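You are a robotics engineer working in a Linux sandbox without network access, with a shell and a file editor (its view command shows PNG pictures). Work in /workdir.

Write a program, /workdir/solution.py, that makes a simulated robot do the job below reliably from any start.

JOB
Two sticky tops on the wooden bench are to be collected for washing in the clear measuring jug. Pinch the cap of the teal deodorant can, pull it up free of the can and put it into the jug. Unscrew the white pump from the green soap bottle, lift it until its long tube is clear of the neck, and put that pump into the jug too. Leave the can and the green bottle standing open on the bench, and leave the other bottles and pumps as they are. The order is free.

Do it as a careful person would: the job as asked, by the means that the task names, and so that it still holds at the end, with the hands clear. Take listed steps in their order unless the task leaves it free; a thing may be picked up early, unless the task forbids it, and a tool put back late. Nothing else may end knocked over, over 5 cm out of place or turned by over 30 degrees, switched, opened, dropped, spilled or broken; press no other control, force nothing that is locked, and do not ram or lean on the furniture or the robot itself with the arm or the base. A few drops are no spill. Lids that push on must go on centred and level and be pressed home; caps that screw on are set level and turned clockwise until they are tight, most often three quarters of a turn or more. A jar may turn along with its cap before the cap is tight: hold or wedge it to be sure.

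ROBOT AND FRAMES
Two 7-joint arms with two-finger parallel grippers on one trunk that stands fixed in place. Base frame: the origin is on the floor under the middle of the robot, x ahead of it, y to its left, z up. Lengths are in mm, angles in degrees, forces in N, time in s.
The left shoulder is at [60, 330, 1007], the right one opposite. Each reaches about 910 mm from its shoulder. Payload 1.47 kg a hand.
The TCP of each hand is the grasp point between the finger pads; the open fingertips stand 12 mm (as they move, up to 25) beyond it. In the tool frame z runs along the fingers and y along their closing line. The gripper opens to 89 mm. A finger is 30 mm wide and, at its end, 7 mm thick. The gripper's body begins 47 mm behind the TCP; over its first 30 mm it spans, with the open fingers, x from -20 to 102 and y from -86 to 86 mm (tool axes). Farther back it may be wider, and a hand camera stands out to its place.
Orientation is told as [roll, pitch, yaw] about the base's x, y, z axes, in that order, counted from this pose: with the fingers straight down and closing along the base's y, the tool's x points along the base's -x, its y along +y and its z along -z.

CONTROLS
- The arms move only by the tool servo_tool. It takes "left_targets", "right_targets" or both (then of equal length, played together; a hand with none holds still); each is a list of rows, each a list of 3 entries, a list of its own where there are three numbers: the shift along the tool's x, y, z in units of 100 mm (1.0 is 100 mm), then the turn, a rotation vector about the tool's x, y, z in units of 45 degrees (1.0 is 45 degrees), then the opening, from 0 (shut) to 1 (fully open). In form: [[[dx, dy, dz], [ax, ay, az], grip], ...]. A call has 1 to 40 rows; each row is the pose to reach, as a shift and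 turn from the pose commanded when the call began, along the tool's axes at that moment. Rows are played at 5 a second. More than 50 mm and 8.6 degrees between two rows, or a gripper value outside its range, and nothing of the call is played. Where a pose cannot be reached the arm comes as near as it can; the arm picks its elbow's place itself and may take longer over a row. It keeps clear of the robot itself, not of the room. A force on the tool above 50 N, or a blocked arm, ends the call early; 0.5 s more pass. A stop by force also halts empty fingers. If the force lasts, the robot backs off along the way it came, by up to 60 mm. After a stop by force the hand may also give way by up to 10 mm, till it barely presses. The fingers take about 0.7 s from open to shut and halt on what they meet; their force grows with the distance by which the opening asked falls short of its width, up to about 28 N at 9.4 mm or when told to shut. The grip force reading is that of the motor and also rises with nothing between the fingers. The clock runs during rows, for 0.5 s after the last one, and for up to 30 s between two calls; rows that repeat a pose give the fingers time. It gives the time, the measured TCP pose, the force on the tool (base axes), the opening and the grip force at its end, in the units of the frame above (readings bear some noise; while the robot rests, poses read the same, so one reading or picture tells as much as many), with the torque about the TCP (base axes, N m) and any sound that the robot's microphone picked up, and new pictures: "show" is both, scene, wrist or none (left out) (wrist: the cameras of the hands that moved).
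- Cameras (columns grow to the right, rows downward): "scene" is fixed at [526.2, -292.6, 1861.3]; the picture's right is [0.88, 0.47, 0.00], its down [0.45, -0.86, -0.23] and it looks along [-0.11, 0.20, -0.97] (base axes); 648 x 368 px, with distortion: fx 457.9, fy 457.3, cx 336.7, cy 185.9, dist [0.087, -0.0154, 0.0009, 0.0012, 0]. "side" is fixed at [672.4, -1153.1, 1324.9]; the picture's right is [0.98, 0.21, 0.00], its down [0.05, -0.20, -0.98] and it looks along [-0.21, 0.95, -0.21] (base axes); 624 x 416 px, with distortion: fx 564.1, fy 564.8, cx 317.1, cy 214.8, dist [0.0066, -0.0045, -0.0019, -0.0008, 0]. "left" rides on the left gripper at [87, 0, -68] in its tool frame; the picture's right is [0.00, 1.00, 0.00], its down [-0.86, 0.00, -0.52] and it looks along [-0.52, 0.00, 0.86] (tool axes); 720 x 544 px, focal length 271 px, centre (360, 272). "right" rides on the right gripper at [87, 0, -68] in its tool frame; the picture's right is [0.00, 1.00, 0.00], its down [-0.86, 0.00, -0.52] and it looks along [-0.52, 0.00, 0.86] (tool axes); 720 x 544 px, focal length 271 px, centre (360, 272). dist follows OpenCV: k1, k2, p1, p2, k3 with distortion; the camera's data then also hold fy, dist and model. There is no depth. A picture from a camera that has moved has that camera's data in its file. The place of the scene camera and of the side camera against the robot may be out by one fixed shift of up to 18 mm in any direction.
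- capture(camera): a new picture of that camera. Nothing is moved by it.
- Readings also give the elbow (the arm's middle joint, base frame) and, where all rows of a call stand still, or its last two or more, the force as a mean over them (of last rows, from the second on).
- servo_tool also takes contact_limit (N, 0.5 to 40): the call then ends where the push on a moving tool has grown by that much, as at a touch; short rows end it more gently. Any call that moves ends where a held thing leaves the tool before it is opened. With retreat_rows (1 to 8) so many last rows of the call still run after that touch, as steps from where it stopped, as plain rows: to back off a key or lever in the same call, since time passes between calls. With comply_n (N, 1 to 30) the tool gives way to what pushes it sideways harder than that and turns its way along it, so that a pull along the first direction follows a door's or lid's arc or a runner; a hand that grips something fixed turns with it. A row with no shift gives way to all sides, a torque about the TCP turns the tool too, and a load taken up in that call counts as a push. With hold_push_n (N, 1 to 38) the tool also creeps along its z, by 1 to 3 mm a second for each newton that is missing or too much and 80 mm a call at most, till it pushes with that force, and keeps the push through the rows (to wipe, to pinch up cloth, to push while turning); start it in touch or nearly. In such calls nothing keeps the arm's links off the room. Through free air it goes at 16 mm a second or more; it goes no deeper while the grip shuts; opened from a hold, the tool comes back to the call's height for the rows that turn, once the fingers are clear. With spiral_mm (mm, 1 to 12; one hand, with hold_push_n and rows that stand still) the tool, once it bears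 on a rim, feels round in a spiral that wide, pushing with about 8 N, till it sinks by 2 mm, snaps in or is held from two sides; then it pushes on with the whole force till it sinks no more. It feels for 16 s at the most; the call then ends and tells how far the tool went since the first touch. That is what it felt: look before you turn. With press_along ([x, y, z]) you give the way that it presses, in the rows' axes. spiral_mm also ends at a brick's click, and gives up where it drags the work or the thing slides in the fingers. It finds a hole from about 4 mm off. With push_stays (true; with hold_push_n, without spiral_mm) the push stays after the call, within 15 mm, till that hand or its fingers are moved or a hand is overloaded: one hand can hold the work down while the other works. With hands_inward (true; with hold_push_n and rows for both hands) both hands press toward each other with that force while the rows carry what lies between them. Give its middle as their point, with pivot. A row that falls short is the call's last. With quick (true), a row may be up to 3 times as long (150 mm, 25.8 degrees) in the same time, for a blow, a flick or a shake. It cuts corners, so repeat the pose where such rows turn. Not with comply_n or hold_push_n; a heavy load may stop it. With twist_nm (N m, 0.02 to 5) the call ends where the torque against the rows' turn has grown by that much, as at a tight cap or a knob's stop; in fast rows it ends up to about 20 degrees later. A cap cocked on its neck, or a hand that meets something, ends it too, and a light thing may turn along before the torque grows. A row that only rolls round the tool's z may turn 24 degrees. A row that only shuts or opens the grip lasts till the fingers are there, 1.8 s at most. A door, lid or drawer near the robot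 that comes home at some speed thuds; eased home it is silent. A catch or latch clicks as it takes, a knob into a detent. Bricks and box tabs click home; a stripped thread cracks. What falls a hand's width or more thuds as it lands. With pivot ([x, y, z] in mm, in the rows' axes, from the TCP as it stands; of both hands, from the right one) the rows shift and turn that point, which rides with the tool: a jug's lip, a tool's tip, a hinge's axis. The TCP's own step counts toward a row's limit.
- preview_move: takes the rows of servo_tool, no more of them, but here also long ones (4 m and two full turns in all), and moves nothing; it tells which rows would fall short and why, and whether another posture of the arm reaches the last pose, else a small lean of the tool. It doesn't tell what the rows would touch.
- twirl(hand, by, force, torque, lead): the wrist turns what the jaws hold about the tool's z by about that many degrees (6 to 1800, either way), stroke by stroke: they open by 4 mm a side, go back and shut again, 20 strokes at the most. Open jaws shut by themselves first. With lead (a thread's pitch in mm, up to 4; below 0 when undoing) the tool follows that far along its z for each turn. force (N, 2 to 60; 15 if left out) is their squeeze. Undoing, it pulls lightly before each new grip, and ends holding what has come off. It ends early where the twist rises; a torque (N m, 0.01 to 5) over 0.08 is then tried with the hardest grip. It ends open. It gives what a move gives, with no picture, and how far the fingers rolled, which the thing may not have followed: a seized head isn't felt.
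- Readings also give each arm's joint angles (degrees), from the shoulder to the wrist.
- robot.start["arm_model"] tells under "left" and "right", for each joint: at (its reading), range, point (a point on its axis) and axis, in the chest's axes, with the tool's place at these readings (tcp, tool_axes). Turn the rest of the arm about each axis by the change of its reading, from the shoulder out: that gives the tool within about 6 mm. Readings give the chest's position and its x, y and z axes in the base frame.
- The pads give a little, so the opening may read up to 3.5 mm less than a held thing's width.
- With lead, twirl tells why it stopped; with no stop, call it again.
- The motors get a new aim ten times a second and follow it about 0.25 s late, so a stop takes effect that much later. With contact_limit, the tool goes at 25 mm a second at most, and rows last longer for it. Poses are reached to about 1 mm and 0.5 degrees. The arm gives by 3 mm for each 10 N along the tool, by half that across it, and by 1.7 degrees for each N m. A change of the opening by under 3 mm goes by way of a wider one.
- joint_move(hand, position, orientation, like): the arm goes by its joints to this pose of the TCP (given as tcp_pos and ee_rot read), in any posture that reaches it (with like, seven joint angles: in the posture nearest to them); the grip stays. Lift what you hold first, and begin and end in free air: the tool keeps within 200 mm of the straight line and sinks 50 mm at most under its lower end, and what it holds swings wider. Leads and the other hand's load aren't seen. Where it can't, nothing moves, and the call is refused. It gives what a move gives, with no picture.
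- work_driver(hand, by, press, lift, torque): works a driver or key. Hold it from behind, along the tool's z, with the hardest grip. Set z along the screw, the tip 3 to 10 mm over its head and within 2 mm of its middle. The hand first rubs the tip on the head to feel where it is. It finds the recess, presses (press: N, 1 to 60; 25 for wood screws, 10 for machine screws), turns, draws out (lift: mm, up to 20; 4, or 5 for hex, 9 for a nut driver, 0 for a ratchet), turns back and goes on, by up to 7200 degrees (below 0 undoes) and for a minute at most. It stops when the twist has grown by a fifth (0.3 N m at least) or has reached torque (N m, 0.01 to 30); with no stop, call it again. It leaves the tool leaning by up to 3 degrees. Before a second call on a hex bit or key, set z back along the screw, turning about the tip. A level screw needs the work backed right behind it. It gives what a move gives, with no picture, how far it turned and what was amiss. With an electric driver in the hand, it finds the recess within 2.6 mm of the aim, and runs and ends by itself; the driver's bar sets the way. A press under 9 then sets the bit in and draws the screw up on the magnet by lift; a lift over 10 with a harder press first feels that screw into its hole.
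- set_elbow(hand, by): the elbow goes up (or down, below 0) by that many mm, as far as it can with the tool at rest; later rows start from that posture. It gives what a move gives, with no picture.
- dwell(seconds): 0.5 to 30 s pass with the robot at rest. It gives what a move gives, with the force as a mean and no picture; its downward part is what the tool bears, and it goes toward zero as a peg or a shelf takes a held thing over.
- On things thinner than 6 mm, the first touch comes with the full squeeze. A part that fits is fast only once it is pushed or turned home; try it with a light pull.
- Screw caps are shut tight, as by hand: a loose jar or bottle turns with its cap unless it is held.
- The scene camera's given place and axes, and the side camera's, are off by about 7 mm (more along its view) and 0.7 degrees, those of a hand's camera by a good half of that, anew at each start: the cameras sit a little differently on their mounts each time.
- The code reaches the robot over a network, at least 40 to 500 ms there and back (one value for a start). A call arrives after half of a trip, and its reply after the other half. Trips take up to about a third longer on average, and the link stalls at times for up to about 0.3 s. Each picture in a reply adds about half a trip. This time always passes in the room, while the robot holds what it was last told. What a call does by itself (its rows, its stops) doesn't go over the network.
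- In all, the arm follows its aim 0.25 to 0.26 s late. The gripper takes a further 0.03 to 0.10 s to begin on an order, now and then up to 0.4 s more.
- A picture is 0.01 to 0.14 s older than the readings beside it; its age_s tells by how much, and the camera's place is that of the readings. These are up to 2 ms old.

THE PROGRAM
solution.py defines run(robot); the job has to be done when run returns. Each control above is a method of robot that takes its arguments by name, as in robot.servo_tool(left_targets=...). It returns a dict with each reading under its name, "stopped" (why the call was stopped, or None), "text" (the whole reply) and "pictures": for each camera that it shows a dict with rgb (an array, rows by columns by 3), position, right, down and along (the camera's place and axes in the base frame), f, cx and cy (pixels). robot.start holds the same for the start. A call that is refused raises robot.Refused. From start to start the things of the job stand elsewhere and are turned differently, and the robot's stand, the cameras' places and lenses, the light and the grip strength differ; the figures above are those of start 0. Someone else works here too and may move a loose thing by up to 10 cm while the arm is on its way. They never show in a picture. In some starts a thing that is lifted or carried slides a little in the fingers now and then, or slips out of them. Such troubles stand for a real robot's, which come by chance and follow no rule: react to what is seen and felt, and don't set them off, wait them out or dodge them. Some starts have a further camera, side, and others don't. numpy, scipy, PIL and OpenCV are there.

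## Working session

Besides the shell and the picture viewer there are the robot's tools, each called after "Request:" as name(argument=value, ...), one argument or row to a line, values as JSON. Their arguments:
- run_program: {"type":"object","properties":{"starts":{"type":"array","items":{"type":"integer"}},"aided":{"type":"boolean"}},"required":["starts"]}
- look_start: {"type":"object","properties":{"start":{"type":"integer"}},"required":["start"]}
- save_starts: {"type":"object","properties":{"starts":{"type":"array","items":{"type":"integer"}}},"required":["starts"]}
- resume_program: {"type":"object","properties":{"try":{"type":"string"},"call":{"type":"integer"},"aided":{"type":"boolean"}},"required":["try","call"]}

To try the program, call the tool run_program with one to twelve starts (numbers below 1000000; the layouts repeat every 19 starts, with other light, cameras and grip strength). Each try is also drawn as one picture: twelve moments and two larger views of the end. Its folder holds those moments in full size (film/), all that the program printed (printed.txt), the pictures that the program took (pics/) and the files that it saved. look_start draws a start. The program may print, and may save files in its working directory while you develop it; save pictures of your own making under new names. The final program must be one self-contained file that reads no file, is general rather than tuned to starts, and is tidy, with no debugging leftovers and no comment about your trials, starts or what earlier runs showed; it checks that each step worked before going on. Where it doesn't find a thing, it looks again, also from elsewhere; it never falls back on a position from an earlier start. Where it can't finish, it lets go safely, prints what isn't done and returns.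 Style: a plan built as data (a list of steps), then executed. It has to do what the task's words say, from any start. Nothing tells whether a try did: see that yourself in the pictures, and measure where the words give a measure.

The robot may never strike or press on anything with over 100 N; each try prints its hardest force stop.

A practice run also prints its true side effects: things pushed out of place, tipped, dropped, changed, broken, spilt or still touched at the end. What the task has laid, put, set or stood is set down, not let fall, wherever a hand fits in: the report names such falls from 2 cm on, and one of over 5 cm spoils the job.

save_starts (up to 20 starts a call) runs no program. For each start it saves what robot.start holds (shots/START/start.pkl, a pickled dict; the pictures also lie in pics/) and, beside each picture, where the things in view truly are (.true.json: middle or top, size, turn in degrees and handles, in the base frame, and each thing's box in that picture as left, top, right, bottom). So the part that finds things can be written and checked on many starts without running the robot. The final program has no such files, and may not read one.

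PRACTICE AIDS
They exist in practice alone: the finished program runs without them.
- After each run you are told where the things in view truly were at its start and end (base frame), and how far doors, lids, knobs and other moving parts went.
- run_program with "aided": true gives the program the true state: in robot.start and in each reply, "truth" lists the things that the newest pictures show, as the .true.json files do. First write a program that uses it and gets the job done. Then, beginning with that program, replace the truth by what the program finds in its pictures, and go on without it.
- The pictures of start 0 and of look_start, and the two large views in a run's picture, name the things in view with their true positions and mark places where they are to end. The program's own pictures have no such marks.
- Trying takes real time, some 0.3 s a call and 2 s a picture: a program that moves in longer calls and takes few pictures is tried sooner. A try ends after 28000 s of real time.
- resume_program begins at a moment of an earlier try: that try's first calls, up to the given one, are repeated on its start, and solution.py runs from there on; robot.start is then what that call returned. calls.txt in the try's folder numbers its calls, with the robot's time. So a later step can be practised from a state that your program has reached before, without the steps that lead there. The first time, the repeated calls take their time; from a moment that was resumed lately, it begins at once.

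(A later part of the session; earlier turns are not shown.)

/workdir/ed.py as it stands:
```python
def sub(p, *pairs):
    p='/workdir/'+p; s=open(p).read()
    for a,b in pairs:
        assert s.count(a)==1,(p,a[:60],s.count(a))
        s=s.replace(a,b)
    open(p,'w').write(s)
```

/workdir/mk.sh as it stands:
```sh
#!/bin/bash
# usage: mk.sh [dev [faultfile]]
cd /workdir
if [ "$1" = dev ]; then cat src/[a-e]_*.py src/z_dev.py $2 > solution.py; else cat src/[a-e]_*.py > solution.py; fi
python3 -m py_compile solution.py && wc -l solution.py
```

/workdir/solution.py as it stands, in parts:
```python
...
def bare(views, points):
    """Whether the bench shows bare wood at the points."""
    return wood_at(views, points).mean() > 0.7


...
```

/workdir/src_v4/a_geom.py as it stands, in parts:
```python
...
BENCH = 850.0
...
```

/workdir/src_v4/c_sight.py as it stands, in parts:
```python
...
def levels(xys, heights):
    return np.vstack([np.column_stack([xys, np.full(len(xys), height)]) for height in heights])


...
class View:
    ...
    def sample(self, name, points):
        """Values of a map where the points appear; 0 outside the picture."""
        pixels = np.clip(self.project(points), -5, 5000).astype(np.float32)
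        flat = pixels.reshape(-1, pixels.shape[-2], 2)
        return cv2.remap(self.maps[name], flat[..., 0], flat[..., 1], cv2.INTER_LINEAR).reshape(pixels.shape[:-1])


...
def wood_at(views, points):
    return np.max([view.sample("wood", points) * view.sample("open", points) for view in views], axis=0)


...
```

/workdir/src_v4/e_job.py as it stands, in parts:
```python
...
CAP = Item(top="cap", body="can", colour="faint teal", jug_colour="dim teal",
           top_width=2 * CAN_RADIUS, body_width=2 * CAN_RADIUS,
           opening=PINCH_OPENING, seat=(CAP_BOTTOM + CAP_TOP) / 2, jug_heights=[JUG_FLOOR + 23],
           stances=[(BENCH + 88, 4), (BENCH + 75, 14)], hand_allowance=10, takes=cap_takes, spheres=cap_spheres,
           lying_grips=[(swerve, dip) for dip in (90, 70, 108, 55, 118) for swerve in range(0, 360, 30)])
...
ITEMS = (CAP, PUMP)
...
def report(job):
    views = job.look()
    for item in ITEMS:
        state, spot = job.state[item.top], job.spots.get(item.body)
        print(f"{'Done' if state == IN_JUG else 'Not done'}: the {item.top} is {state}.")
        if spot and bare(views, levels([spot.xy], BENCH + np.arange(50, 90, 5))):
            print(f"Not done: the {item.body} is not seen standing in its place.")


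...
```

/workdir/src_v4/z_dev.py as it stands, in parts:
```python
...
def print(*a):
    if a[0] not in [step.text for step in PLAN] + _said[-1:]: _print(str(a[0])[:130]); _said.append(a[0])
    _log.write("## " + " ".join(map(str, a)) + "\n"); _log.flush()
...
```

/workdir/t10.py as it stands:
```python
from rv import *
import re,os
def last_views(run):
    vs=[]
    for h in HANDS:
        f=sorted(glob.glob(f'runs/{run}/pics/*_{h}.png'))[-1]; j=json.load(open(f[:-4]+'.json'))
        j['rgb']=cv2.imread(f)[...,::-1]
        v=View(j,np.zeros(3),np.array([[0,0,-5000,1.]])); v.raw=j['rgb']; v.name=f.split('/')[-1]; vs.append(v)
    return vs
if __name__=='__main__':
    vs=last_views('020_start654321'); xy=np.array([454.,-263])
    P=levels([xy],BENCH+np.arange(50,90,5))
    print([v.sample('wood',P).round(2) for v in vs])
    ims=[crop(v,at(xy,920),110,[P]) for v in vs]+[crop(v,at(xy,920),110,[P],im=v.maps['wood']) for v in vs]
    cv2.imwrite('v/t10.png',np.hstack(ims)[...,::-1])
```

View /workdir/v/t10.png

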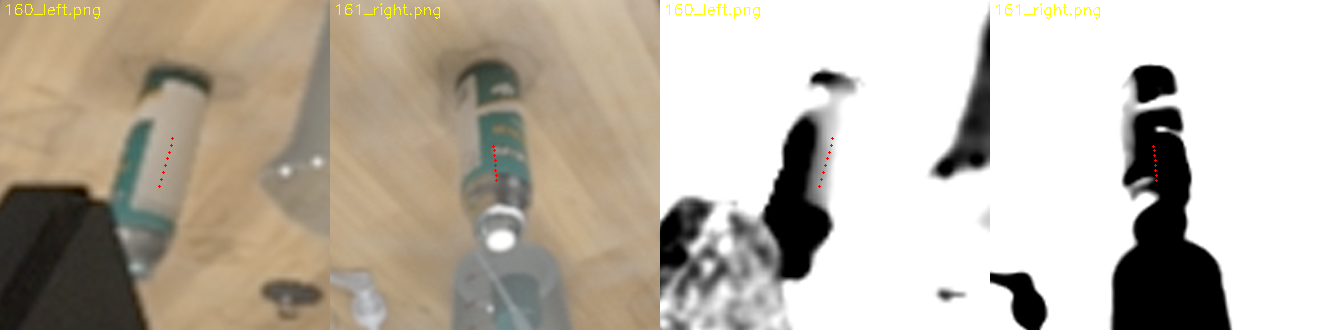

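```bash
cd /workdir; cat > t11.py <<'E'
from t10 import *
import re
txt='''5003 509 -109 563 192
12877 584 -185 500 180
23411 695 -231 500 183
36094 417 -391 501 181
47520 413 -386 551 132
61139 481 -197 500 229
72858 479 -315 500 230
88006 593 -387 550 129
120445 573 -355 499 182
233018 354 -202 500 232
654321 454 -263 501 130
700013 548 -366 501 181'''
for line in txt.split('\n'):
    s,*a=line.split(); a=np.array(a,float); vs=last_views(f'020_start{s}'); out=[]
    for item,xy in zip(ITEMS,(a[:2],a[2:])):
        old=levels([xy],BENCH+np.arange(50,90,5))
        worst=0;worst2=0
        for d in [(0,0),(6,0),(-6,0),(0,6),(0,-6)]:
            new=levels([xy+d],item.seat-np.arange(15,50,5))
            worst=max(worst,wood_at(vs,new).mean()); worst2=max(worst2,min(wood_at([v],new).mean() for v in vs))
        away=levels([xy+[0,-70] if item is CAP else xy+[0,70]],item.seat-np.arange(15,50,5))
        out.append(f'{item.body}: old {wood_at(vs,old).mean():.2f} new {worst:.2f} each {worst2:.2f} away {wood_at(vs,away).mean():.2f}')
    print(s,' | '.join(out))
E
python3 t11.py
```

```text
5003 can: old 0.39 new 0.14 each 0.00 away 1.00 | bottle: old 0.00 new 0.00 each 0.00 away 1.00
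12877 can: old 0.00 new 0.00 each 0.00 away 1.00 | bottle: old 0.00 new 0.00 each 0.00 away 1.00
23411 can: old 0.09 new 0.07 each 0.00 away 1.00 | bottle: old 0.00 new 0.00 each 0.00 away 1.00
36094 can: old 0.62 new 0.67 each 0.00 away 1.00 | bottle: old 0.00 new 0.00 each 0.00 away 1.00
47520 can: old 0.08 new 0.57 each 0.00 away 1.00 | bottle: old 0.00 new 0.04 each 0.00 away 1.00
61139 can: old 0.59 new 0.52 each 0.20 away 1.00 | bottle: old 0.00 new 0.00 each 0.00 away 1.00
72858 can: old 0.12 new 0.59 each 0.29 away 1.00 | bottle: old 0.00 new 0.00 each 0.00 away 1.00
88006 can: old 0.29 new 0.27 each 0.00 away 0.90 | bottle: old 0.00 new 0.00 each 0.00 away 1.00
120445 can: old 0.34 new 0.29 each 0.03 away 0.96 | bottle: old 0.00 new 0.00 each 0.00 away 1.00
233018 can: old 0.00 new 0.34 each 0.00 away 0.56 | bottle: old 0.00 new 0.00 each 0.00 away 1.00
654321 can: old 0.72 new 0.27 each 0.10 away 1.00 | bottle: old 0.00 new 0.00 each 0.00 away 1.00
700013 can: old 0.00 new 0.26 each 0.07 away 1.00 | bottle: old 0.00 new 0.00 each 0.00 away 1.00
```

```bash
cd /workdir; cat > t11.py <<'E'
from t10 import *
txt='''5003 509 -109 563 192
12877 584 -185 500 180
23411 695 -231 500 183
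36094 417 -391 501 181
47520 413 -386 551 132
61139 481 -197 500 229
72858 479 -315 500 230
88006 593 -387 550 129
120445 573 -355 499 182
233018 354 -202 500 232
654321 454 -263 501 130
700013 548 -366 501 181'''
for line in txt.split('\n'):
    s,*a=line.split(); a=np.array(a,float); vs=last_views(f'020_start{s}'); out=[]
    for item,xy in zip(ITEMS,(a[:2],a[2:])):
        f=lambda xy: wood_at(vs,levels([xy],item.seat-np.arange(10,50,5))).min()
        worst=max(f(xy+d) for d in [(0,0),(7,0),(-7,0),(0,7),(0,-7)])
        out.append(f'{item.body}: {worst:.2f} away {f(xy+[0,-70] if item is CAP else xy+[0,70]):.2f}')
    print(s,' | '.join(out))
E
python3 t11.py
```

```text
5003 can: 0.00 away 1.00 | bottle: 0.00 away 1.00
12877 can: 0.00 away 1.00 | bottle: 0.00 away 1.00
23411 can: 0.00 away 1.00 | bottle: 0.00 away 1.00
36094 can: 0.02 away 1.00 | bottle: 0.00 away 1.00
47520 can: 0.00 away 1.00 | bottle: 0.00 away 1.00
61139 can: 0.00 away 1.00 | bottle: 0.00 away 1.00
72858 can: 0.01 away 1.00 | bottle: 0.00 away 1.00
88006 can: 0.00 away 0.42 | bottle: 0.00 away 1.00
120445 can: 0.00 away 0.85 | bottle: 0.00 away 1.00
233018 can: 0.00 away 0.01 | bottle: 0.00 away 1.00
654321 can: 0.00 away 1.00 | bottle: 0.00 away 1.00
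700013 can: 0.00 away 1.00 | bottle: 0.00 away 1.00
```

```bash
cd /workdir; python3 - <<'E'
from ed import sub
sub('src/e_job.py',("        if spot and bare(views, levels([spot.xy], BENCH + np.arange(50, 90, 5))):\n",
"        if spot and wood_at(views, levels([spot.xy], item.seat - np.arange(10, 50, 5))).min() > 0.5:\n"))
E
./mk.sh; awk 'length>120{print FILENAME": "FNR}' solution.py; md5sum solution.py
python3 - <<'E'
import random
random.seed(7)
out=[]
for l in [0,5,7,8,9,10,11,6,17,18,2,13]:
    x=random.randrange(1000,999000); x+= (l-x)%19; out.append(x)
print(out)
E
```

```text
1468 solution.py
d881a56dfc3e1574bd87961bc35c36cc  solution.py
[340575, 994921, 159189, 415006, 683572, 51633, 76961, 862169, 562930, 99711, 384467, 612098]
```

Request:
run_program(
  starts=[340575,994921,159189,415006,683572,51633,76961,862169,562930,99711,384467,612098],
)

```text
start 340575: the program ran to its end; ended at 258 s after 132 calls; force stops 0; side effects: none; picture: runs/021_start340575/film.png
truly, at the start (base frame, mm): deodorant can middle [655.0, -259.0, 927.0], turned 15.0 degrees; lid middle [655.0, -259.0, 994.0], turned 15.0 degrees; measuring jug middle [412.0, -52.0, 922.0], turned 72.0 degrees; soap bottle middle [500.0, 130.0, 906.0], turned 90.0 degrees; soap pump middle [500.0, 130.0, 915.0], turned 90.0 degrees; soap pump head middle [500.0, 137.0, 990.0], slid to -0.0 (shut 0.0, open 12.0); soap bottle middle [670.0, 30.0, 906.0], turned -90.0 degrees
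truly, at the end (base frame, mm): deodorant can middle [654.0, -259.0, 927.0], turned 15.0 degrees; lid middle [421.0, -76.0, 878.0], turned 40.0 degrees; measuring jug middle [412.0, -52.0, 922.0], turned 73.0 degrees; soap bottle middle [500.0, 129.0, 906.0], turned 90.0 degrees; soap pump middle [392.0, -68.0, 909.0], turned 0.0 degrees
truly, parts that move: soap pump head slides from 0 (shut) to 12 (open) mm: -0 at the start, -0 to -0 on the way, -0 at the end; second drawer chest drawer slides from 0 (shut) to 575 (open) mm: 0 at the start, 0 to 0 on the way, 0 at the end; pump sleeve turns from 0 (shut) to 360 (open) degrees: -0 at the start, -0 to -0 on the way, 0 at the end; pump sleeve turns from 0 (shut) to 360 (open) degrees: 0 at the start, 0 to 0 on the way, 0 at the end; pump sleeve turns from 0 (shut) to 360 (open) degrees: -0 at the start, -0 to -0 on the way, -0 at the end
find the can and the jug
make room to hold the can
hold the can
pinch the cap
pull the cap up off the can
leave the can standing
put the cap into the jug
see that the cap is in the jug
find the green bottle and the jug
make room to hold the bottle
hold the bottle
grip the collar of the pump
unscrew the pump and lift its tube clear
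leave the bottle standing
put the pump into the jug
see that the pump is in the jug
Done: the cap is in the jug.
Done: the pump is in the jug.

start 994921: the program ran to its end; ended at 262 s after 133 calls; force stops 0; side effects: none; picture: runs/021_start994921/film.png
truly, at the start (base frame, mm): deodorant can middle [528.0, -364.0, 927.0], turned -40.0 degrees; lid middle [528.0, -364.0, 994.0], turned -40.0 degrees; measuring jug middle [527.0, -129.0, 922.0], turned 22.0 degrees; soap bottle middle [500.0, 230.0, 906.0], turned 90.0 degrees; soap pump middle [500.0, 230.0, 915.0], turned 90.0 degrees; soap pump head middle [500.0, 237.0, 990.0], slid to -0.0 (shut 0.0, open 12.0); soap bottle middle [670.0, 130.0, 906.0], turned -90.0 degrees
truly, at the end (base frame, mm): deodorant can middle [526.0, -364.0, 927.0], turned -40.0 degrees; lid middle [497.0, -144.0, 878.0], turned -29.0 degrees; measuring jug middle [527.0, -129.0, 922.0], turned 22.0 degrees; soap bottle middle [499.0, 231.0, 906.0], turned 89.0 degrees; soap pump middle [529.0, -151.0, 908.0], turned 114.0 degrees; bottle cap middle [760.0, 410.0, 1048.0], turned -100.0 degrees
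truly, parts that move: soap pump head slides from 0 (shut) to 12 (open) mm: -0 at the start, -0 to -0 on the way, -0 at the end; pump sleeve turns from 0 (shut) to 360 (open) degrees: -0 at the start, -0 to -0 on the way, 0 at the end; pump sleeve turns from 0 (shut) to 360 (open) degrees: -0 at the start, -0 to -0 on the way, -0 at the end; pump sleeve turns from 0 (shut) to 360 (open) degrees: -0 at the start, -0 to -0 on the way, -0 at the end; pump sleeve turns from 0 (shut) to 360 (open) degrees: 0 at the start, 0 to 0 on the way, 0 at the end; pump sleeve turns from 0 (shut) to 360 (open) degrees: 0 at the start, 0 to 0 on the way, 0 at the end; pump sleeve turns from 0 (shut) to 360 (open) degrees: 0 at the start, 0 to 0 on the way, 0 at the end; pump sleeve turns from 0 (shut) to 360 (open) degrees: 0 at the start, 0 to 0 on the way, 0 at the end
find the can and the jug
make room to hold the can
hold the can
pinch the cap
pull the cap up off the can
leave the can standing
put the cap into the jug
see that the cap is in the jug
find the green bottle and the jug
make room to hold the bottle
hold the bottle
grip the collar of the pump
unscrew the pump and lift its tube clear
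leave the bottle standing
put the pump into the jug
see that the pump is in the jug
Done: the cap is in the jug.
Done: the pump is in the jug.

start 159189: the program ran to its end; ended at 255 s after 125 calls; force stops 0; side effects: none; picture: runs/021_start159189/film.png
truly, at the start (base frame, mm): deodorant can middle [390.0, -227.0, 927.0], turned 27.0 degrees; lid middle [390.0, -227.0, 994.0], turned 27.0 degrees; measuring jug middle [430.0, -87.0, 922.0], turned 160.0 degrees; soap bottle middle [500.0, 130.0, 906.0], turned 90.0 degrees; soap pump middle [500.0, 130.0, 915.0], turned 90.0 degrees; soap pump head middle [500.0, 137.0, 990.0], slid to -0.0 (shut 0.0, open 12.0)
truly, at the end (base frame, mm): deodorant can middle [389.0, -226.0, 927.0], turned 27.0 degrees; lid middle [446.0, -74.0, 875.0], turned 12.0 degrees; measuring jug middle [430.0, -87.0, 922.0], turned 160.0 degrees; soap bottle middle [500.0, 130.0, 906.0], turned 89.0 degrees; soap pump middle [445.0, -99.0, 898.0], turned -100.0 degrees
truly, parts that move: soap pump head slides from 0 (shut) to 12 (open) mm: -0 at the start, -0 to -0 on the way, -0 at the end; top drawer chest drawer slides from 0 (shut) to 575 (open) mm: 0 at the start, 0 to 0 on the way, 0 at the end; pump sleeve turns from 0 (shut) to 360 (open) degrees: 0 at the start, 0 to 0 on the way, 0 at the end; pump sleeve turns from 0 (shut) to 360 (open) degrees: -0 at the start, -0 to -0 on the way, -0 at the end; pump sleeve turns from 0 (shut) to 360 (open) degrees: 0 at the start, 0 to 0 on the way, 0 at the end; pump sleeve turns from 0 (shut) to 360 (open) degrees: -0 at the start, -0 to -0 on the way, -0 at the end; pump sleeve turns from 0 (shut) to 360 (open) degrees: -0 at the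 start, -0 to -0 on the way, 0 at the end; pump sleeve turns from 0 (shut) to 360 (open) degrees: 0 at the start, 0 to 0 on the way, 0 at the end
find the can and the jug
make room to hold the can
hold the can
pinch the cap
pull the cap up off the can
leave the can standing
put the cap into the jug
see that the cap is in the jug
find the green bottle and the jug
make room to hold the bottle
hold the bottle
grip the collar of the pump
unscrew the pump and lift its tube clear
leave the bottle standing
put the pump into the jug
see that the pump is in the jug
Done: the cap is in the jug.
Done: the pump is in the jug.

start 415006: the program ran to its end; ended at 241 s after 137 calls; force stops 0; side effects: none; picture: runs/021_start415006/film.png
truly, at the start (base frame, mm): deodorant can middle [721.0, -203.0, 927.0], turned 84.0 degrees; lid middle [721.0, -203.0, 994.0], turned 84.0 degrees; measuring jug middle [546.0, -143.0, 922.0], turned 93.0 degrees; soap bottle middle [500.0, 180.0, 906.0], turned 90.0 degrees; soap pump middle [500.0, 180.0, 915.0], turned 90.0 degrees; soap pump head middle [500.0, 187.0, 990.0], slid to -0.0 (shut 0.0, open 12.0)
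truly, at the end (base frame, mm): deodorant can middle [721.0, -203.0, 927.0], turned 84.0 degrees; lid middle [544.0, -141.0, 875.0], turned 57.0 degrees; measuring jug middle [546.0, -143.0, 922.0], turned 93.0 degrees; soap bottle middle [501.0, 179.0, 906.0], turned 90.0 degrees; soap pump middle [549.0, -165.0, 899.0], turned -36.0 degrees
truly, parts that move: soap pump head slides from 0 (shut) to 12 (open) mm: -0 at the start, -0 to -0 on the way, -0 at the end; pump sleeve turns from 0 (shut) to 360 (open) degrees: -0 at the start, -0 to -0 on the way, 0 at the end; pump sleeve turns from 0 (shut) to 360 (open) degrees: 0 at the start, 0 to 0 on the way, 0 at the end; pump sleeve turns from 0 (shut) to 360 (open) degrees: -0 at the start, -0 to -0 on the way, -0 at the end
find the can and the jug
make room to hold the can
hold the can
pinch the cap
pull the cap up off the can
leave the can standing
put the cap into the jug
see that the cap is in the jug
find the green bottle and the jug
make room to hold the bottle
hold the bottle
grip the collar of the pump
unscrew the pump and lift its tube clear
leave the bottle standing
put the pump into the jug
see that the pump is in the jug
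Done: the cap is in the jug.
Done: the pump is in the jug.

start 683572: the program ran to its end; ended at 249 s after 134 calls; force stops 0; side effects: none; picture: runs/021_start683572/film.png
truly, at the start (base frame, mm): deodorant can middle [522.0, -141.0, 927.0], turned -136.0 degrees; lid middle [522.0, -141.0, 994.0], turned -136.0 degrees; measuring jug middle [387.0, -136.0, 922.0], turned 93.0 degrees; soap bottle middle [500.0, 180.0, 906.0], turned 90.0 degrees; soap pump middle [500.0, 180.0, 915.0], turned 90.0 degrees; soap pump head middle [500.0, 187.0, 990.0], slid to -0.0 (shut 0.0, open 12.0)
truly, at the end (base frame, mm): deodorant can middle [521.0, -141.0, 927.0], turned -136.0 degrees; lid middle [371.0, -137.0, 875.0], turned -136.0 degrees; measuring jug middle [387.0, -136.0, 922.0], turned 93.0 degrees; soap bottle middle [500.0, 180.0, 906.0], turned 90.0 degrees; soap pump middle [391.0, -174.0, 907.0], turned 96.0 degrees; soap pump head middle [389.0, -132.0, 970.0], slid to -0.0 (shut 0.0, open 12.0)
truly, parts that move: soap pump head slides from 0 (shut) to 12 (open) mm: -0 at the start, -0 to -0 on the way, -0 at the end; pump sleeve turns from 0 (shut) to 360 (open) degrees: 0 at the start, 0 to 0 on the way, 0 at the end; pump sleeve turns from 0 (shut) to 360 (open) degrees: 0 at the start, 0 to 0 on the way, 0 at the end; pump sleeve turns from 0 (shut) to 360 (open) degrees: -0 at the start, -0 to -0 on the way, -0 at the end; cleaning cupboard drawer slides from 0 (shut) to 575 (open) mm: 0 at the start, 0 to 0 on the way, 0 at the end; pump sleeve turns from 0 (shut) to 360 (open) degrees: 0 at the start, 0 to 0 on the way, 0 at the end; pump sleeve turns from 0 (shut) to 360 (open) degrees: -0 at the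 start, -0 to -0 on the way, -0 at the end; pump sleeve turns from 0 (shut) to 360 (open) degrees: 0 at the start, 0 to 0 on the way, 0 at the end
find the can and the jug
make room to hold the can
hold the can
pinch the cap
pull the cap up off the can
leave the can standing
put the cap into the jug
see that the cap is in the jug
find the green bottle and the jug
make room to hold the bottle
hold the bottle
grip the collar of the pump
unscrew the pump and lift its tube clear
leave the bottle standing
put the pump into the jug
see that the pump is in the jug
Done: the cap is in the jug.
Done: the pump is in the jug.

start 51633: the program ran to its end; ended at 228 s after 132 calls; force stops 0; side effects: none; picture: runs/021_start51633/film.png
truly, at the start (base frame, mm): deodorant can middle [484.0, -159.0, 927.0], turned -91.0 degrees; lid middle [484.0, -159.0, 994.0], turned -91.0 degrees; measuring jug middle [503.0, 26.0, 922.0], turned 7.0 degrees; soap bottle middle [500.0, 180.0, 906.0], turned 90.0 degrees; soap pump middle [500.0, 180.0, 915.0], turned 90.0 degrees; soap pump head middle [500.0, 187.0, 990.0], slid to -0.0 (shut 0.0, open 12.0)
truly, at the end (base frame, mm): deodorant can middle [483.0, -158.0, 927.0], turned -90.0 degrees; lid middle [488.0, 47.0, 875.0], turned -110.0 degrees; measuring jug middle [503.0, 26.0, 922.0], turned 7.0 degrees; soap bottle middle [498.0, 179.0, 906.0], turned 90.0 degrees; soap pump middle [488.0, 2.0, 907.0], turned 97.0 degrees
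truly, parts that move: soap pump head slides from 0 (shut) to 12 (open) mm: -0 at the start, -0 to -0 on the way, -0 at the end; pump sleeve turns from 0 (shut) to 360 (open) degrees: 0 at the start, 0 to 0 on the way, 0 at the end; cleaning cupboard drawer slides from 0 (shut) to 575 (open) mm: 0 at the start, 0 to 0 on the way, 0 at the end; pump sleeve turns from 0 (shut) to 360 (open) degrees: 0 at the start, 0 to 0 on the way, 0 at the end; pump sleeve turns from 0 (shut) to 360 (open) degrees: -0 at the start, -0 to -0 on the way, -0 at the end; pump sleeve turns from 0 (shut) to 360 (open) degrees: 0 at the start, 0 to 0 on the way, 0 at the end
find the can and the jug
make room to hold the can
hold the can
pinch the cap
pull the cap up off the can
leave the can standing
put the cap into the jug
see that the cap is in the jug
find the green bottle and the jug
make room to hold the bottle
hold the bottle
grip the collar of the pump
unscrew the pump and lift its tube clear
leave the bottle standing
put the pump into the jug
see that the pump is in the jug
Done: the cap is in the jug.
Done: the pump is in the jug.

start 76961: the program ran to its end; ended at 230 s after 131 calls; force stops 0; side effects: none; picture: runs/021_start76961/film.png
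truly, at the start (base frame, mm): deodorant can middle [605.0, -179.0, 927.0], turned 43.0 degrees; lid middle [605.0, -179.0, 994.0], turned 43.0 degrees; measuring jug middle [457.0, 53.0, 922.0], turned -155.0 degrees; soap bottle middle [500.0, 230.0, 906.0], turned 90.0 degrees; soap pump middle [500.0, 230.0, 915.0], turned 90.0 degrees; soap pump head middle [500.0, 237.0, 990.0], slid to -0.0 (shut 0.0, open 12.0)
truly, at the end (base frame, mm): deodorant can middle [605.0, -179.0, 927.0], turned 43.0 degrees; lid middle [458.0, 76.0, 875.0], turned 56.0 degrees; measuring jug middle [457.0, 53.0, 922.0], turned -155.0 degrees; soap bottle middle [500.0, 229.0, 906.0], turned 88.0 degrees; soap pump middle [470.0, 36.0, 907.0], turned 84.0 degrees
truly, parts that move: soap pump head slides from 0 (shut) to 12 (open) mm: -0 at the start, -0 to -0 on the way, -0 at the end; pump sleeve turns from 0 (shut) to 360 (open) degrees: -0 at the start, -0 to -0 on the way, 0 at the end; pump sleeve turns from 0 (shut) to 360 (open) degrees: -0 at the start, -0 to -0 on the way, -0 at the end; pump sleeve turns from 0 (shut) to 360 (open) degrees: 0 at the start, 0 to 0 on the way, 0 at the end
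find the can and the jug
make room to hold the can
hold the can
pinch the cap
pull the cap up off the can
leave the can standing
put the cap into the jug
see that the cap is in the jug
find the green bottle and the jug
make room to hold the bottle
hold the bottle
grip the collar of the pump
unscrew the pump and lift its tube clear
leave the bottle standing
put the pump into the jug
see that the pump is in the jug
Done: the cap is in the jug.
Done: the pump is in the jug.

start 862169: the program ran to its end; ended at 266 s after 139 calls; force stops 0; side effects: none; picture: runs/021_start862169/film.png
truly, at the start (base frame, mm): deodorant can middle [510.0, -109.0, 927.0], turned 72.0 degrees; lid middle [510.0, -109.0, 994.0], turned 72.0 degrees; measuring jug middle [443.0, 51.0, 922.0], turned 93.0 degrees; soap bottle middle [550.0, 180.0, 906.0], turned 90.0 degrees; soap pump middle [550.0, 180.0, 915.0], turned 90.0 degrees; soap pump head middle [550.0, 187.0, 990.0], slid to -0.0 (shut 0.0, open 12.0)
truly, at the end (base frame, mm): deodorant can middle [509.0, -108.0, 927.0], turned 72.0 degrees; lid middle [432.0, 48.0, 875.0], turned 92.0 degrees; measuring jug middle [443.0, 51.0, 922.0], turned 93.0 degrees; soap bottle middle [562.0, 186.0, 906.0], turned 89.0 degrees; soap pump middle [466.0, 37.0, 907.0], turned -178.0 degrees
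truly, parts that move: soap pump head slides from 0 (shut) to 12 (open) mm: -0 at the start, -0 to -0 on the way, -0 at the end; top drawer chest drawer slides from 0 (shut) to 575 (open) mm: 0 at the start, 0 to 0 on the way, 0 at the end; pump sleeve turns from 0 (shut) to 360 (open) degrees: 0 at the start, 0 to 0 on the way, 0 at the end; cleaning cupboard drawer slides from 0 (shut) to 575 (open) mm: 0 at the start, 0 to 0 on the way, 0 at the end; pump sleeve turns from 0 (shut) to 360 (open) degrees: 0 at the start, 0 to 0 on the way, 0 at the end; pump sleeve turns from 0 (shut) to 360 (open) degrees: -0 at the start, -0 to -0 on the way, -0 at the end
find the can and the jug
make room to hold the can
hold the can
pinch the cap
pull the cap up off the can
leave the can standing
put the cap into the jug
see that the cap is in the jug
find the green bottle and the jug
make room to hold the bottle
hold the bottle
grip the collar of the pump
unscrew the pump and lift its tube clear
leave the bottle standing
put the pump into the jug
see that the pump is in the jug
Done: the cap is in the jug.
Done: the pump is in the jug.

start 562930: the program ran to its end; ended at 294 s after 145 calls; force stops 0; side effects: none; picture: runs/021_start562930/film.png
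truly, at the start (base frame, mm): deodorant can middle [612.0, -409.0, 927.0], turned 56.0 degrees; lid middle [612.0, -409.0, 994.0], turned 56.0 degrees; measuring jug middle [511.0, -17.0, 922.0], turned 153.0 degrees; soap bottle middle [550.0, 130.0, 906.0], turned 90.0 degrees; soap pump middle [550.0, 130.0, 915.0], turned 90.0 degrees; soap pump head middle [550.0, 137.0, 990.0], slid to -0.0 (shut 0.0, open 12.0); soap bottle middle [720.0, 30.0, 906.0], turned -90.0 degrees; soap pump head middle [843.0, 169.0, 990.0], slid to -0.0 (shut 0.0, open 12.0); bottle cap middle [810.0, 310.0, 1048.0], turned -100.0 degrees; soap pump middle [742.0, -91.0, 866.0], turned -30.0 degrees; soap pump middle [850.0, 170.0, 915.0], turned -170.0 degrees; soap pump head middle [710.0, -160.0, 864.0], slid to -0.0 (shut 0.0, open 12.0); soap bottle middle [850.0, 170.0, 906.0], turned -170.0 degrees
truly, at the end (base frame, mm): deodorant can middle [592.0, -387.0, 927.0], turned 56.0 degrees; lid middle [526.0, -9.0, 875.0], turned 58.0 degrees; measuring jug middle [511.0, -18.0, 922.0], turned 153.0 degrees; soap bottle middle [550.0, 129.0, 906.0], turned 90.0 degrees; soap pump middle [528.0, -34.0, 898.0], turned -88.0 degrees
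truly, parts that move: soap pump head slides from 0 (shut) to 12 (open) mm: -0 at the start, -0 to -0 on the way, -0 at the end; top drawer chest drawer slides from 0 (shut) to 575 (open) mm: 0 at the start, 0 to 0 on the way, 0 at the end; pump sleeve turns from 0 (shut) to 360 (open) degrees: 0 at the start, 0 to 0 on the way, 0 at the end; second drawer chest drawer slides from 0 (shut) to 575 (open) mm: 0 at the start, 0 to 0 on the way, 0 at the end; cleaning cupboard drawer slides from 0 (shut) to 575 (open) mm: 0 at the start, 0 to 0 on the way, 0 at the end; pump sleeve turns from 0 (shut) to 360 (open) degrees: 0 at the start, 0 to 0 on the way, 0 at the end; pump sleeve turns from 0 (shut) to 360 (open) degrees: -0 at the start, -0 to -0 on the way, -0 at the end; pump sleeve turns from 0 (shut) to 360 (open) degrees: 0 at the start, 0 to 0 on the way, 0 at the end
find the can and the jug
make room to hold the can
hold the can
pinch the cap
pull the cap up off the can
leave the can standing
put the cap into the jug
see that the cap is in the jug
find the green bottle and the jug
make room to hold the bottle
hold the bottle
grip the collar of the pump
unscrew the pump and lift its tube clear
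leave the bottle standing
put the pump into the jug
see that the pump is in the jug
Done: the cap is in the jug.
Done: the pump is in the jug.

start 99711: the program ran to its end; ended at 223 s after 130 calls; force stops 0; side effects: none; picture: runs/021_start99711/film.png
truly, at the start (base frame, mm): deodorant can middle [454.0, -263.0, 927.0], turned -78.0 degrees; lid middle [454.0, -263.0, 994.0], turned -78.0 degrees; measuring jug middle [501.0, -154.0, 922.0], turned 3.0 degrees; soap bottle middle [500.0, 130.0, 906.0], turned 90.0 degrees; soap pump middle [500.0, 130.0, 915.0], turned 90.0 degrees; soap pump head middle [500.0, 137.0, 990.0], slid to -0.0 (shut 0.0, open 12.0)
truly, at the end (base frame, mm): deodorant can middle [454.0, -262.0, 927.0], turned -77.0 degrees; lid middle [488.0, -133.0, 875.0], turned -92.0 degrees; measuring jug middle [501.0, -154.0, 922.0], turned 3.0 degrees; soap bottle middle [500.0, 130.0, 906.0], turned 90.0 degrees; soap pump middle [480.0, -177.0, 907.0], turned 93.0 degrees
truly, parts that move: soap pump head slides from 0 (shut) to 12 (open) mm: -0 at the start, -0 to -0 on the way, -0 at the end; cleaning cupboard drawer slides from 0 (shut) to 575 (open) mm: 0 at the start, 0 to 0 on the way, 0 at the end; pump sleeve turns from 0 (shut) to 360 (open) degrees: -0 at the start, -0 to -0 on the way, 0 at the end; pump sleeve turns from 0 (shut) to 360 (open) degrees: 0 at the start, 0 to 0 on the way, 0 at the end; pump sleeve turns from 0 (shut) to 360 (open) degrees: -0 at the start, -0 to -0 on the way, -0 at the end
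find the can and the jug
make room to hold the can
hold the can
pinch the cap
pull the cap up off the can
leave the can standing
put the cap into the jug
see that the cap is in the jug
find the green bottle and the jug
make room to hold the bottle
hold the bottle
grip the collar of the pump
unscrew the pump and lift its tube clear
leave the bottle standing
put the pump into the jug
see that the pump is in the jug
Done: the cap is in the jug.
Done: the pump is in the jug.

start 384467: the program ran to its end; ended at 230 s after 142 calls; force stops 0; side effects: none; picture: runs/021_start384467/film.png
truly, at the start (base frame, mm): deodorant can middle [355.0, -203.0, 927.0], turned 7.0 degrees; lid middle [355.0, -203.0, 994.0], turned 7.0 degrees; measuring jug middle [457.0, -67.0, 922.0], turned -98.0 degrees; soap bottle middle [500.0, 230.0, 906.0], turned 90.0 degrees; soap pump middle [500.0, 230.0, 915.0], turned 90.0 degrees; soap pump head middle [500.0, 237.0, 990.0], slid to -0.0 (shut 0.0, open 12.0)
truly, at the end (base frame, mm): deodorant can middle [354.0, -202.0, 927.0], turned 8.0 degrees; lid middle [458.0, -33.0, 875.0], turned -1.0 degrees; measuring jug middle [457.0, -67.0, 922.0], turned -98.0 degrees; soap bottle middle [501.0, 229.0, 906.0], turned 89.0 degrees; soap pump middle [449.0, -66.0, 900.0], turned 31.0 degrees; bottle cap middle [760.0, 410.0, 1048.0], turned -100.0 degrees
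truly, parts that move: soap pump head slides from 0 (shut) to 12 (open) mm: -0 at the start, -0 to -0 on the way, -0 at the end; pump sleeve turns from 0 (shut) to 360 (open) degrees: -0 at the start, -0 to 0.3 on the way, 0.3 at the end
find the can and the jug
make room to hold the can
hold the can
pinch the cap
pull the cap up off the can
leave the can standing
put the cap into the jug
see that the cap is in the jug
find the green bottle and the jug
make room to hold the bottle
hold the bottle
grip the collar of the pump
unscrew the pump and lift its tube clear
leave the bottle standing
put the pump into the jug
see that the pump is in the jug
Done: the cap is in the jug.
Done: the pump is in the jug.

start 612098: the program ran to its end; ended at 242 s after 130 calls; force stops 0; side effects: none; picture: runs/021_start612098/film.png
truly, at the start (base frame, mm): deodorant can middle [420.0, -392.0, 927.0], turned 55.0 degrees; lid middle [420.0, -392.0, 994.0], turned 55.0 degrees; measuring jug middle [477.0, 5.0, 922.0], turned -65.0 degrees; soap bottle middle [500.0, 180.0, 906.0], turned 90.0 degrees; soap pump middle [500.0, 180.0, 915.0], turned 90.0 degrees; soap pump head middle [500.0, 187.0, 990.0], slid to -0.0 (shut 0.0, open 12.0); soap bottle middle [670.0, 80.0, 906.0], turned -90.0 degrees
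truly, at the end (base frame, mm): deodorant can middle [420.0, -392.0, 927.0], turned 55.0 degrees; lid middle [472.0, 41.0, 875.0], turned 60.0 degrees; measuring jug middle [477.0, 5.0, 922.0], turned -65.0 degrees; soap bottle middle [500.0, 179.0, 906.0], turned 90.0 degrees; soap pump middle [470.0, -4.0, 907.0], turned 88.0 degrees
truly, parts that move: soap pump head slides from 0 (shut) to 12 (open) mm: -0 at the start, -0 to -0 on the way, -0 at the end; second drawer chest drawer slides from 0 (shut) to 575 (open) mm: 0 at the start, 0 to 0 on the way, 0 at the end; pump sleeve turns from 0 (shut) to 360 (open) degrees: 0 at the start, 0 to 0 on the way, 0 at the end; pump sleeve turns from 0 (shut) to 360 (open) degrees: -0 at the start, -0 to -0 on the way, -0 at the end; pump sleeve turns from 0 (shut) to 360 (open) degrees: -0 at the start, -0 to -0 on the way, 0 at the end; pump sleeve turns from 0 (shut) to 360 (open) degrees: 0 at the start, 0 to 0 on the way, 0 at the end; pump sleeve turns from 0 (shut) to 360 (open) degrees: 0 at the start, 0 to 0 on the way, 0 at the end
find the can and the jug
make room to hold the can
hold the can
pinch the cap
pull the cap up off the can
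leave the can standing
put the cap into the jug
see that the cap is in the jug
find the green bottle and the jug
make room to hold the bottle
hold the bottle
grip the collar of the pump
unscrew the pump and lift its tube clear
leave the bottle standing
put the pump into the jug
see that the pump is in the jug
Done: the cap is in the jug.
Done: the pump is in the jug.
```

```bash
cd /workdir; cat > t12.py <<'E'
import numpy as np, cv2
T={340575:((655,-259),(654,-259),(421,-76,878),(412,-52,73),(500,130),(500,129),(392,-68,909)),
994921:((528,-364),(526,-364),(497,-144,878),(527,-129,22),(500,230),(499,231),(529,-151,908)),
159189:((390,-227),(389,-226),(446,-74,875),(430,-87,160),(500,130),(500,130),(445,-99,898)),
415006:((721,-203),(721,-203),(544,-141,875),(546,-143,93),(500,180),(501,179),(549,-165,899)),
683572:((522,-141),(521,-141),(371,-137,875),(387,-136,93),(500,180),(500,180),(391,-174,907)),
51633:((484,-159),(483,-158),(488,47,875),(503,26,7),(500,180),(498,179),(488,2,907)),
76961:((605,-179),(605,-179),(458,76,875),(457,53,-155),(500,230),(500,229),(470,36,907)),
862169:((510,-109),(509,-108),(432,48,875),(443,51,93),(550,180),(562,186),(466,37,907)),
562930:((612,-409),(592,-387),(526,-9,875),(511,-18,153),(550,130),(550,129),(528,-34,898)),
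99711:((454,-263),(454,-262),(488,-133,875),(501,-154,3),(500,130),(500,130),(480,-177,907)),
384467:((355,-203),(354,-202),(458,-33,875),(457,-67,-98),(500,230),(501,229),(449,-66,900)),
612098:((420,-392),(420,-392),(472,41,875),(477,5,-65),(500,180),(500,179),(470,-4,907))}
ims=[]
for s,(c0,c1,lid,jug,b0,b1,p) in T.items():
    a=np.radians(jug[2]); J=np.array(jug[:2])-14.6*np.array([np.cos(a),np.sin(a)]); d=lambda u,v: np.hypot(u[0]-v[0],u[1]-v[1])
    print(s,f'cap {d(lid,J):.0f} mm off axis z{lid[2]}, pump {d(p,J):.0f} z{p[2]}, can moved {d(c0,c1):.0f}, bottle moved {d(b0,b1):.0f}')
    import glob,os
    f=max(glob.glob(f'runs/021_start{s}/film/*'),key=lambda f:f); 
    ims.append((s,sorted(glob.glob(f'runs/021_start{s}/film/*'))))
print(ims[0][1])
E
python3 t12.py; cmp solution.py runs/021_start612098/solution.py && echo same
```

```text
340575 cap 17 mm off axis z878, pump 16 z909, can moved 1, bottle moved 1
994921 cap 19 mm off axis z878, pump 23 z908, can moved 2, bottle moved 1
159189 cap 18 mm off axis z875, pump 7 z898, can moved 1, bottle moved 0
415006 cap 17 mm off axis z875, pump 8 z899, can moved 0, bottle moved 1
683572 cap 22 mm off axis z875, pump 24 z907, can moved 1, bottle moved 0
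51633 cap 23 mm off axis z875, pump 22 z907, can moved 1, bottle moved 2
76961 cap 21 mm off axis z875, pump 23 z907, can moved 0, bottle moved 1
862169 cap 17 mm off axis z875, pump 22 z907, can moved 1, bottle moved 13
562930 cap 16 mm off axis z875, pump 10 z898, can moved 30, bottle moved 1
99711 cap 22 mm off axis z875, pump 23 z907, can moved 1, bottle moved 0
384467 cap 20 mm off axis z875, pump 17 z900, can moved 1, bottle moved 1
612098 cap 23 mm off axis z875, pump 22 z907, can moved 0, bottle moved 1
['runs/021_start340575/film/00_0s.png', 'runs/021_start340575/film/01_20s.png', 'runs/021_start340575/film/02_38s.png', 'runs/021_start340575/film/03_59s.png', 'runs/021_start340575/film/04_78s.png', 'runs/021_start340575/film/05_96s.png', 'runs/021_start340575/film/06_115s.png', 'runs/021_start340575/film/07_137s.png', 'runs/021_start340575/film/08_164s.png', 'runs/021_start340575/film/09_195s.png', 'runs/021_start340575/film/10_230s.png', 'runs/021_start340575/film/11_258s.png']
same
```

```bash
cd /workdir; python3 - <<'E'
import cv2,glob,numpy as np
ims=[]
for s in [340575, 994921, 159189, 415006, 683572, 51633, 76961, 862169, 562930, 99711, 384467, 612098]:
    im=cv2.imread(sorted(glob.glob(f'runs/021_start{s}/film/*'))[-1]); h,w=im.shape[:2]
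    c=im[int(.12*h):int(.97*h),int(.33*w):int(.80*w)]; c=cv2.resize(c,(380,390),interpolation=cv2.INTER_CUBIC)
    cv2.putText(c,str(s),(4,18),0,.6,(0,255,255),2); ims.append(c)
cv2.imwrite('v/end21.png',np.vstack([np.hstack(ims[i:i+4]) for i in (0,4,8)]))
E
```

```text
(no output)
```

View /workdir/v/end21.png

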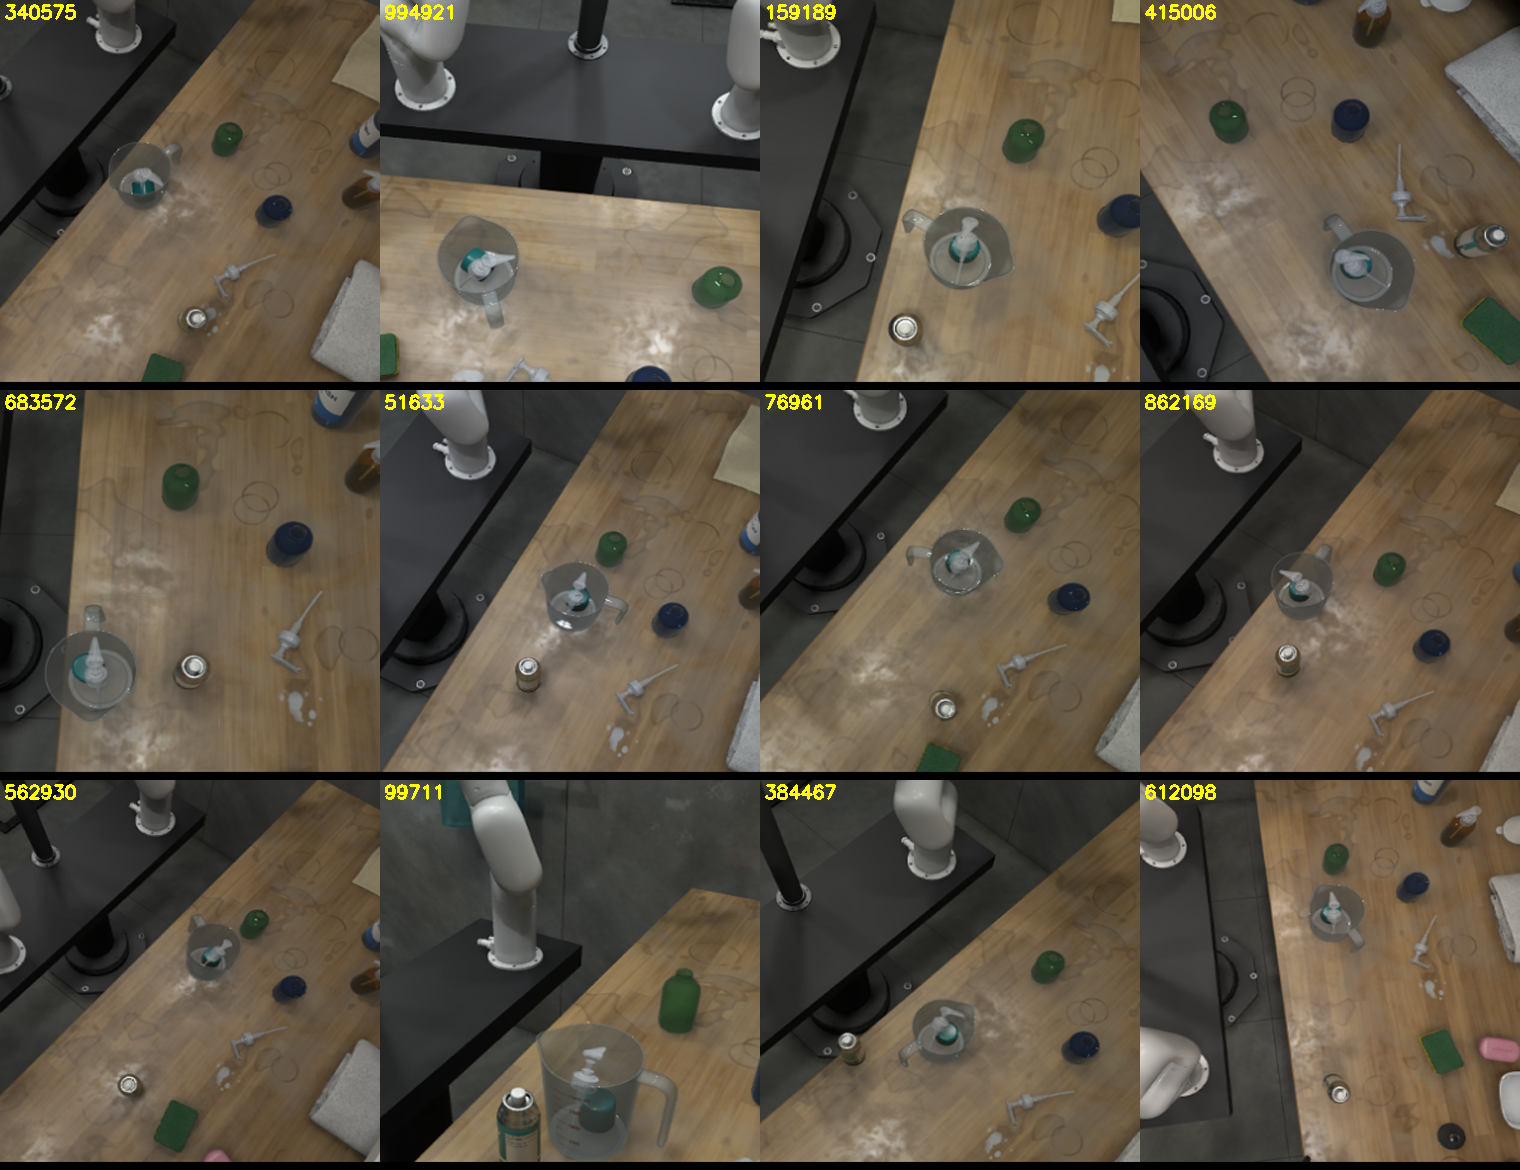

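```bash
python3 - <<'E'
import random
random.seed(11)
out=[]
for l in [1,3,4,12,14,15,16]+random.sample(range(19),5):
    x=random.randrange(1000,999000); x+= (l-x)%19; out.append(x)
print(out)
E
```

```text
[897580, 616933, 200131, 194648, 843956, 537791, 499887, 661480, 644782, 832503, 196229, 99701]
```

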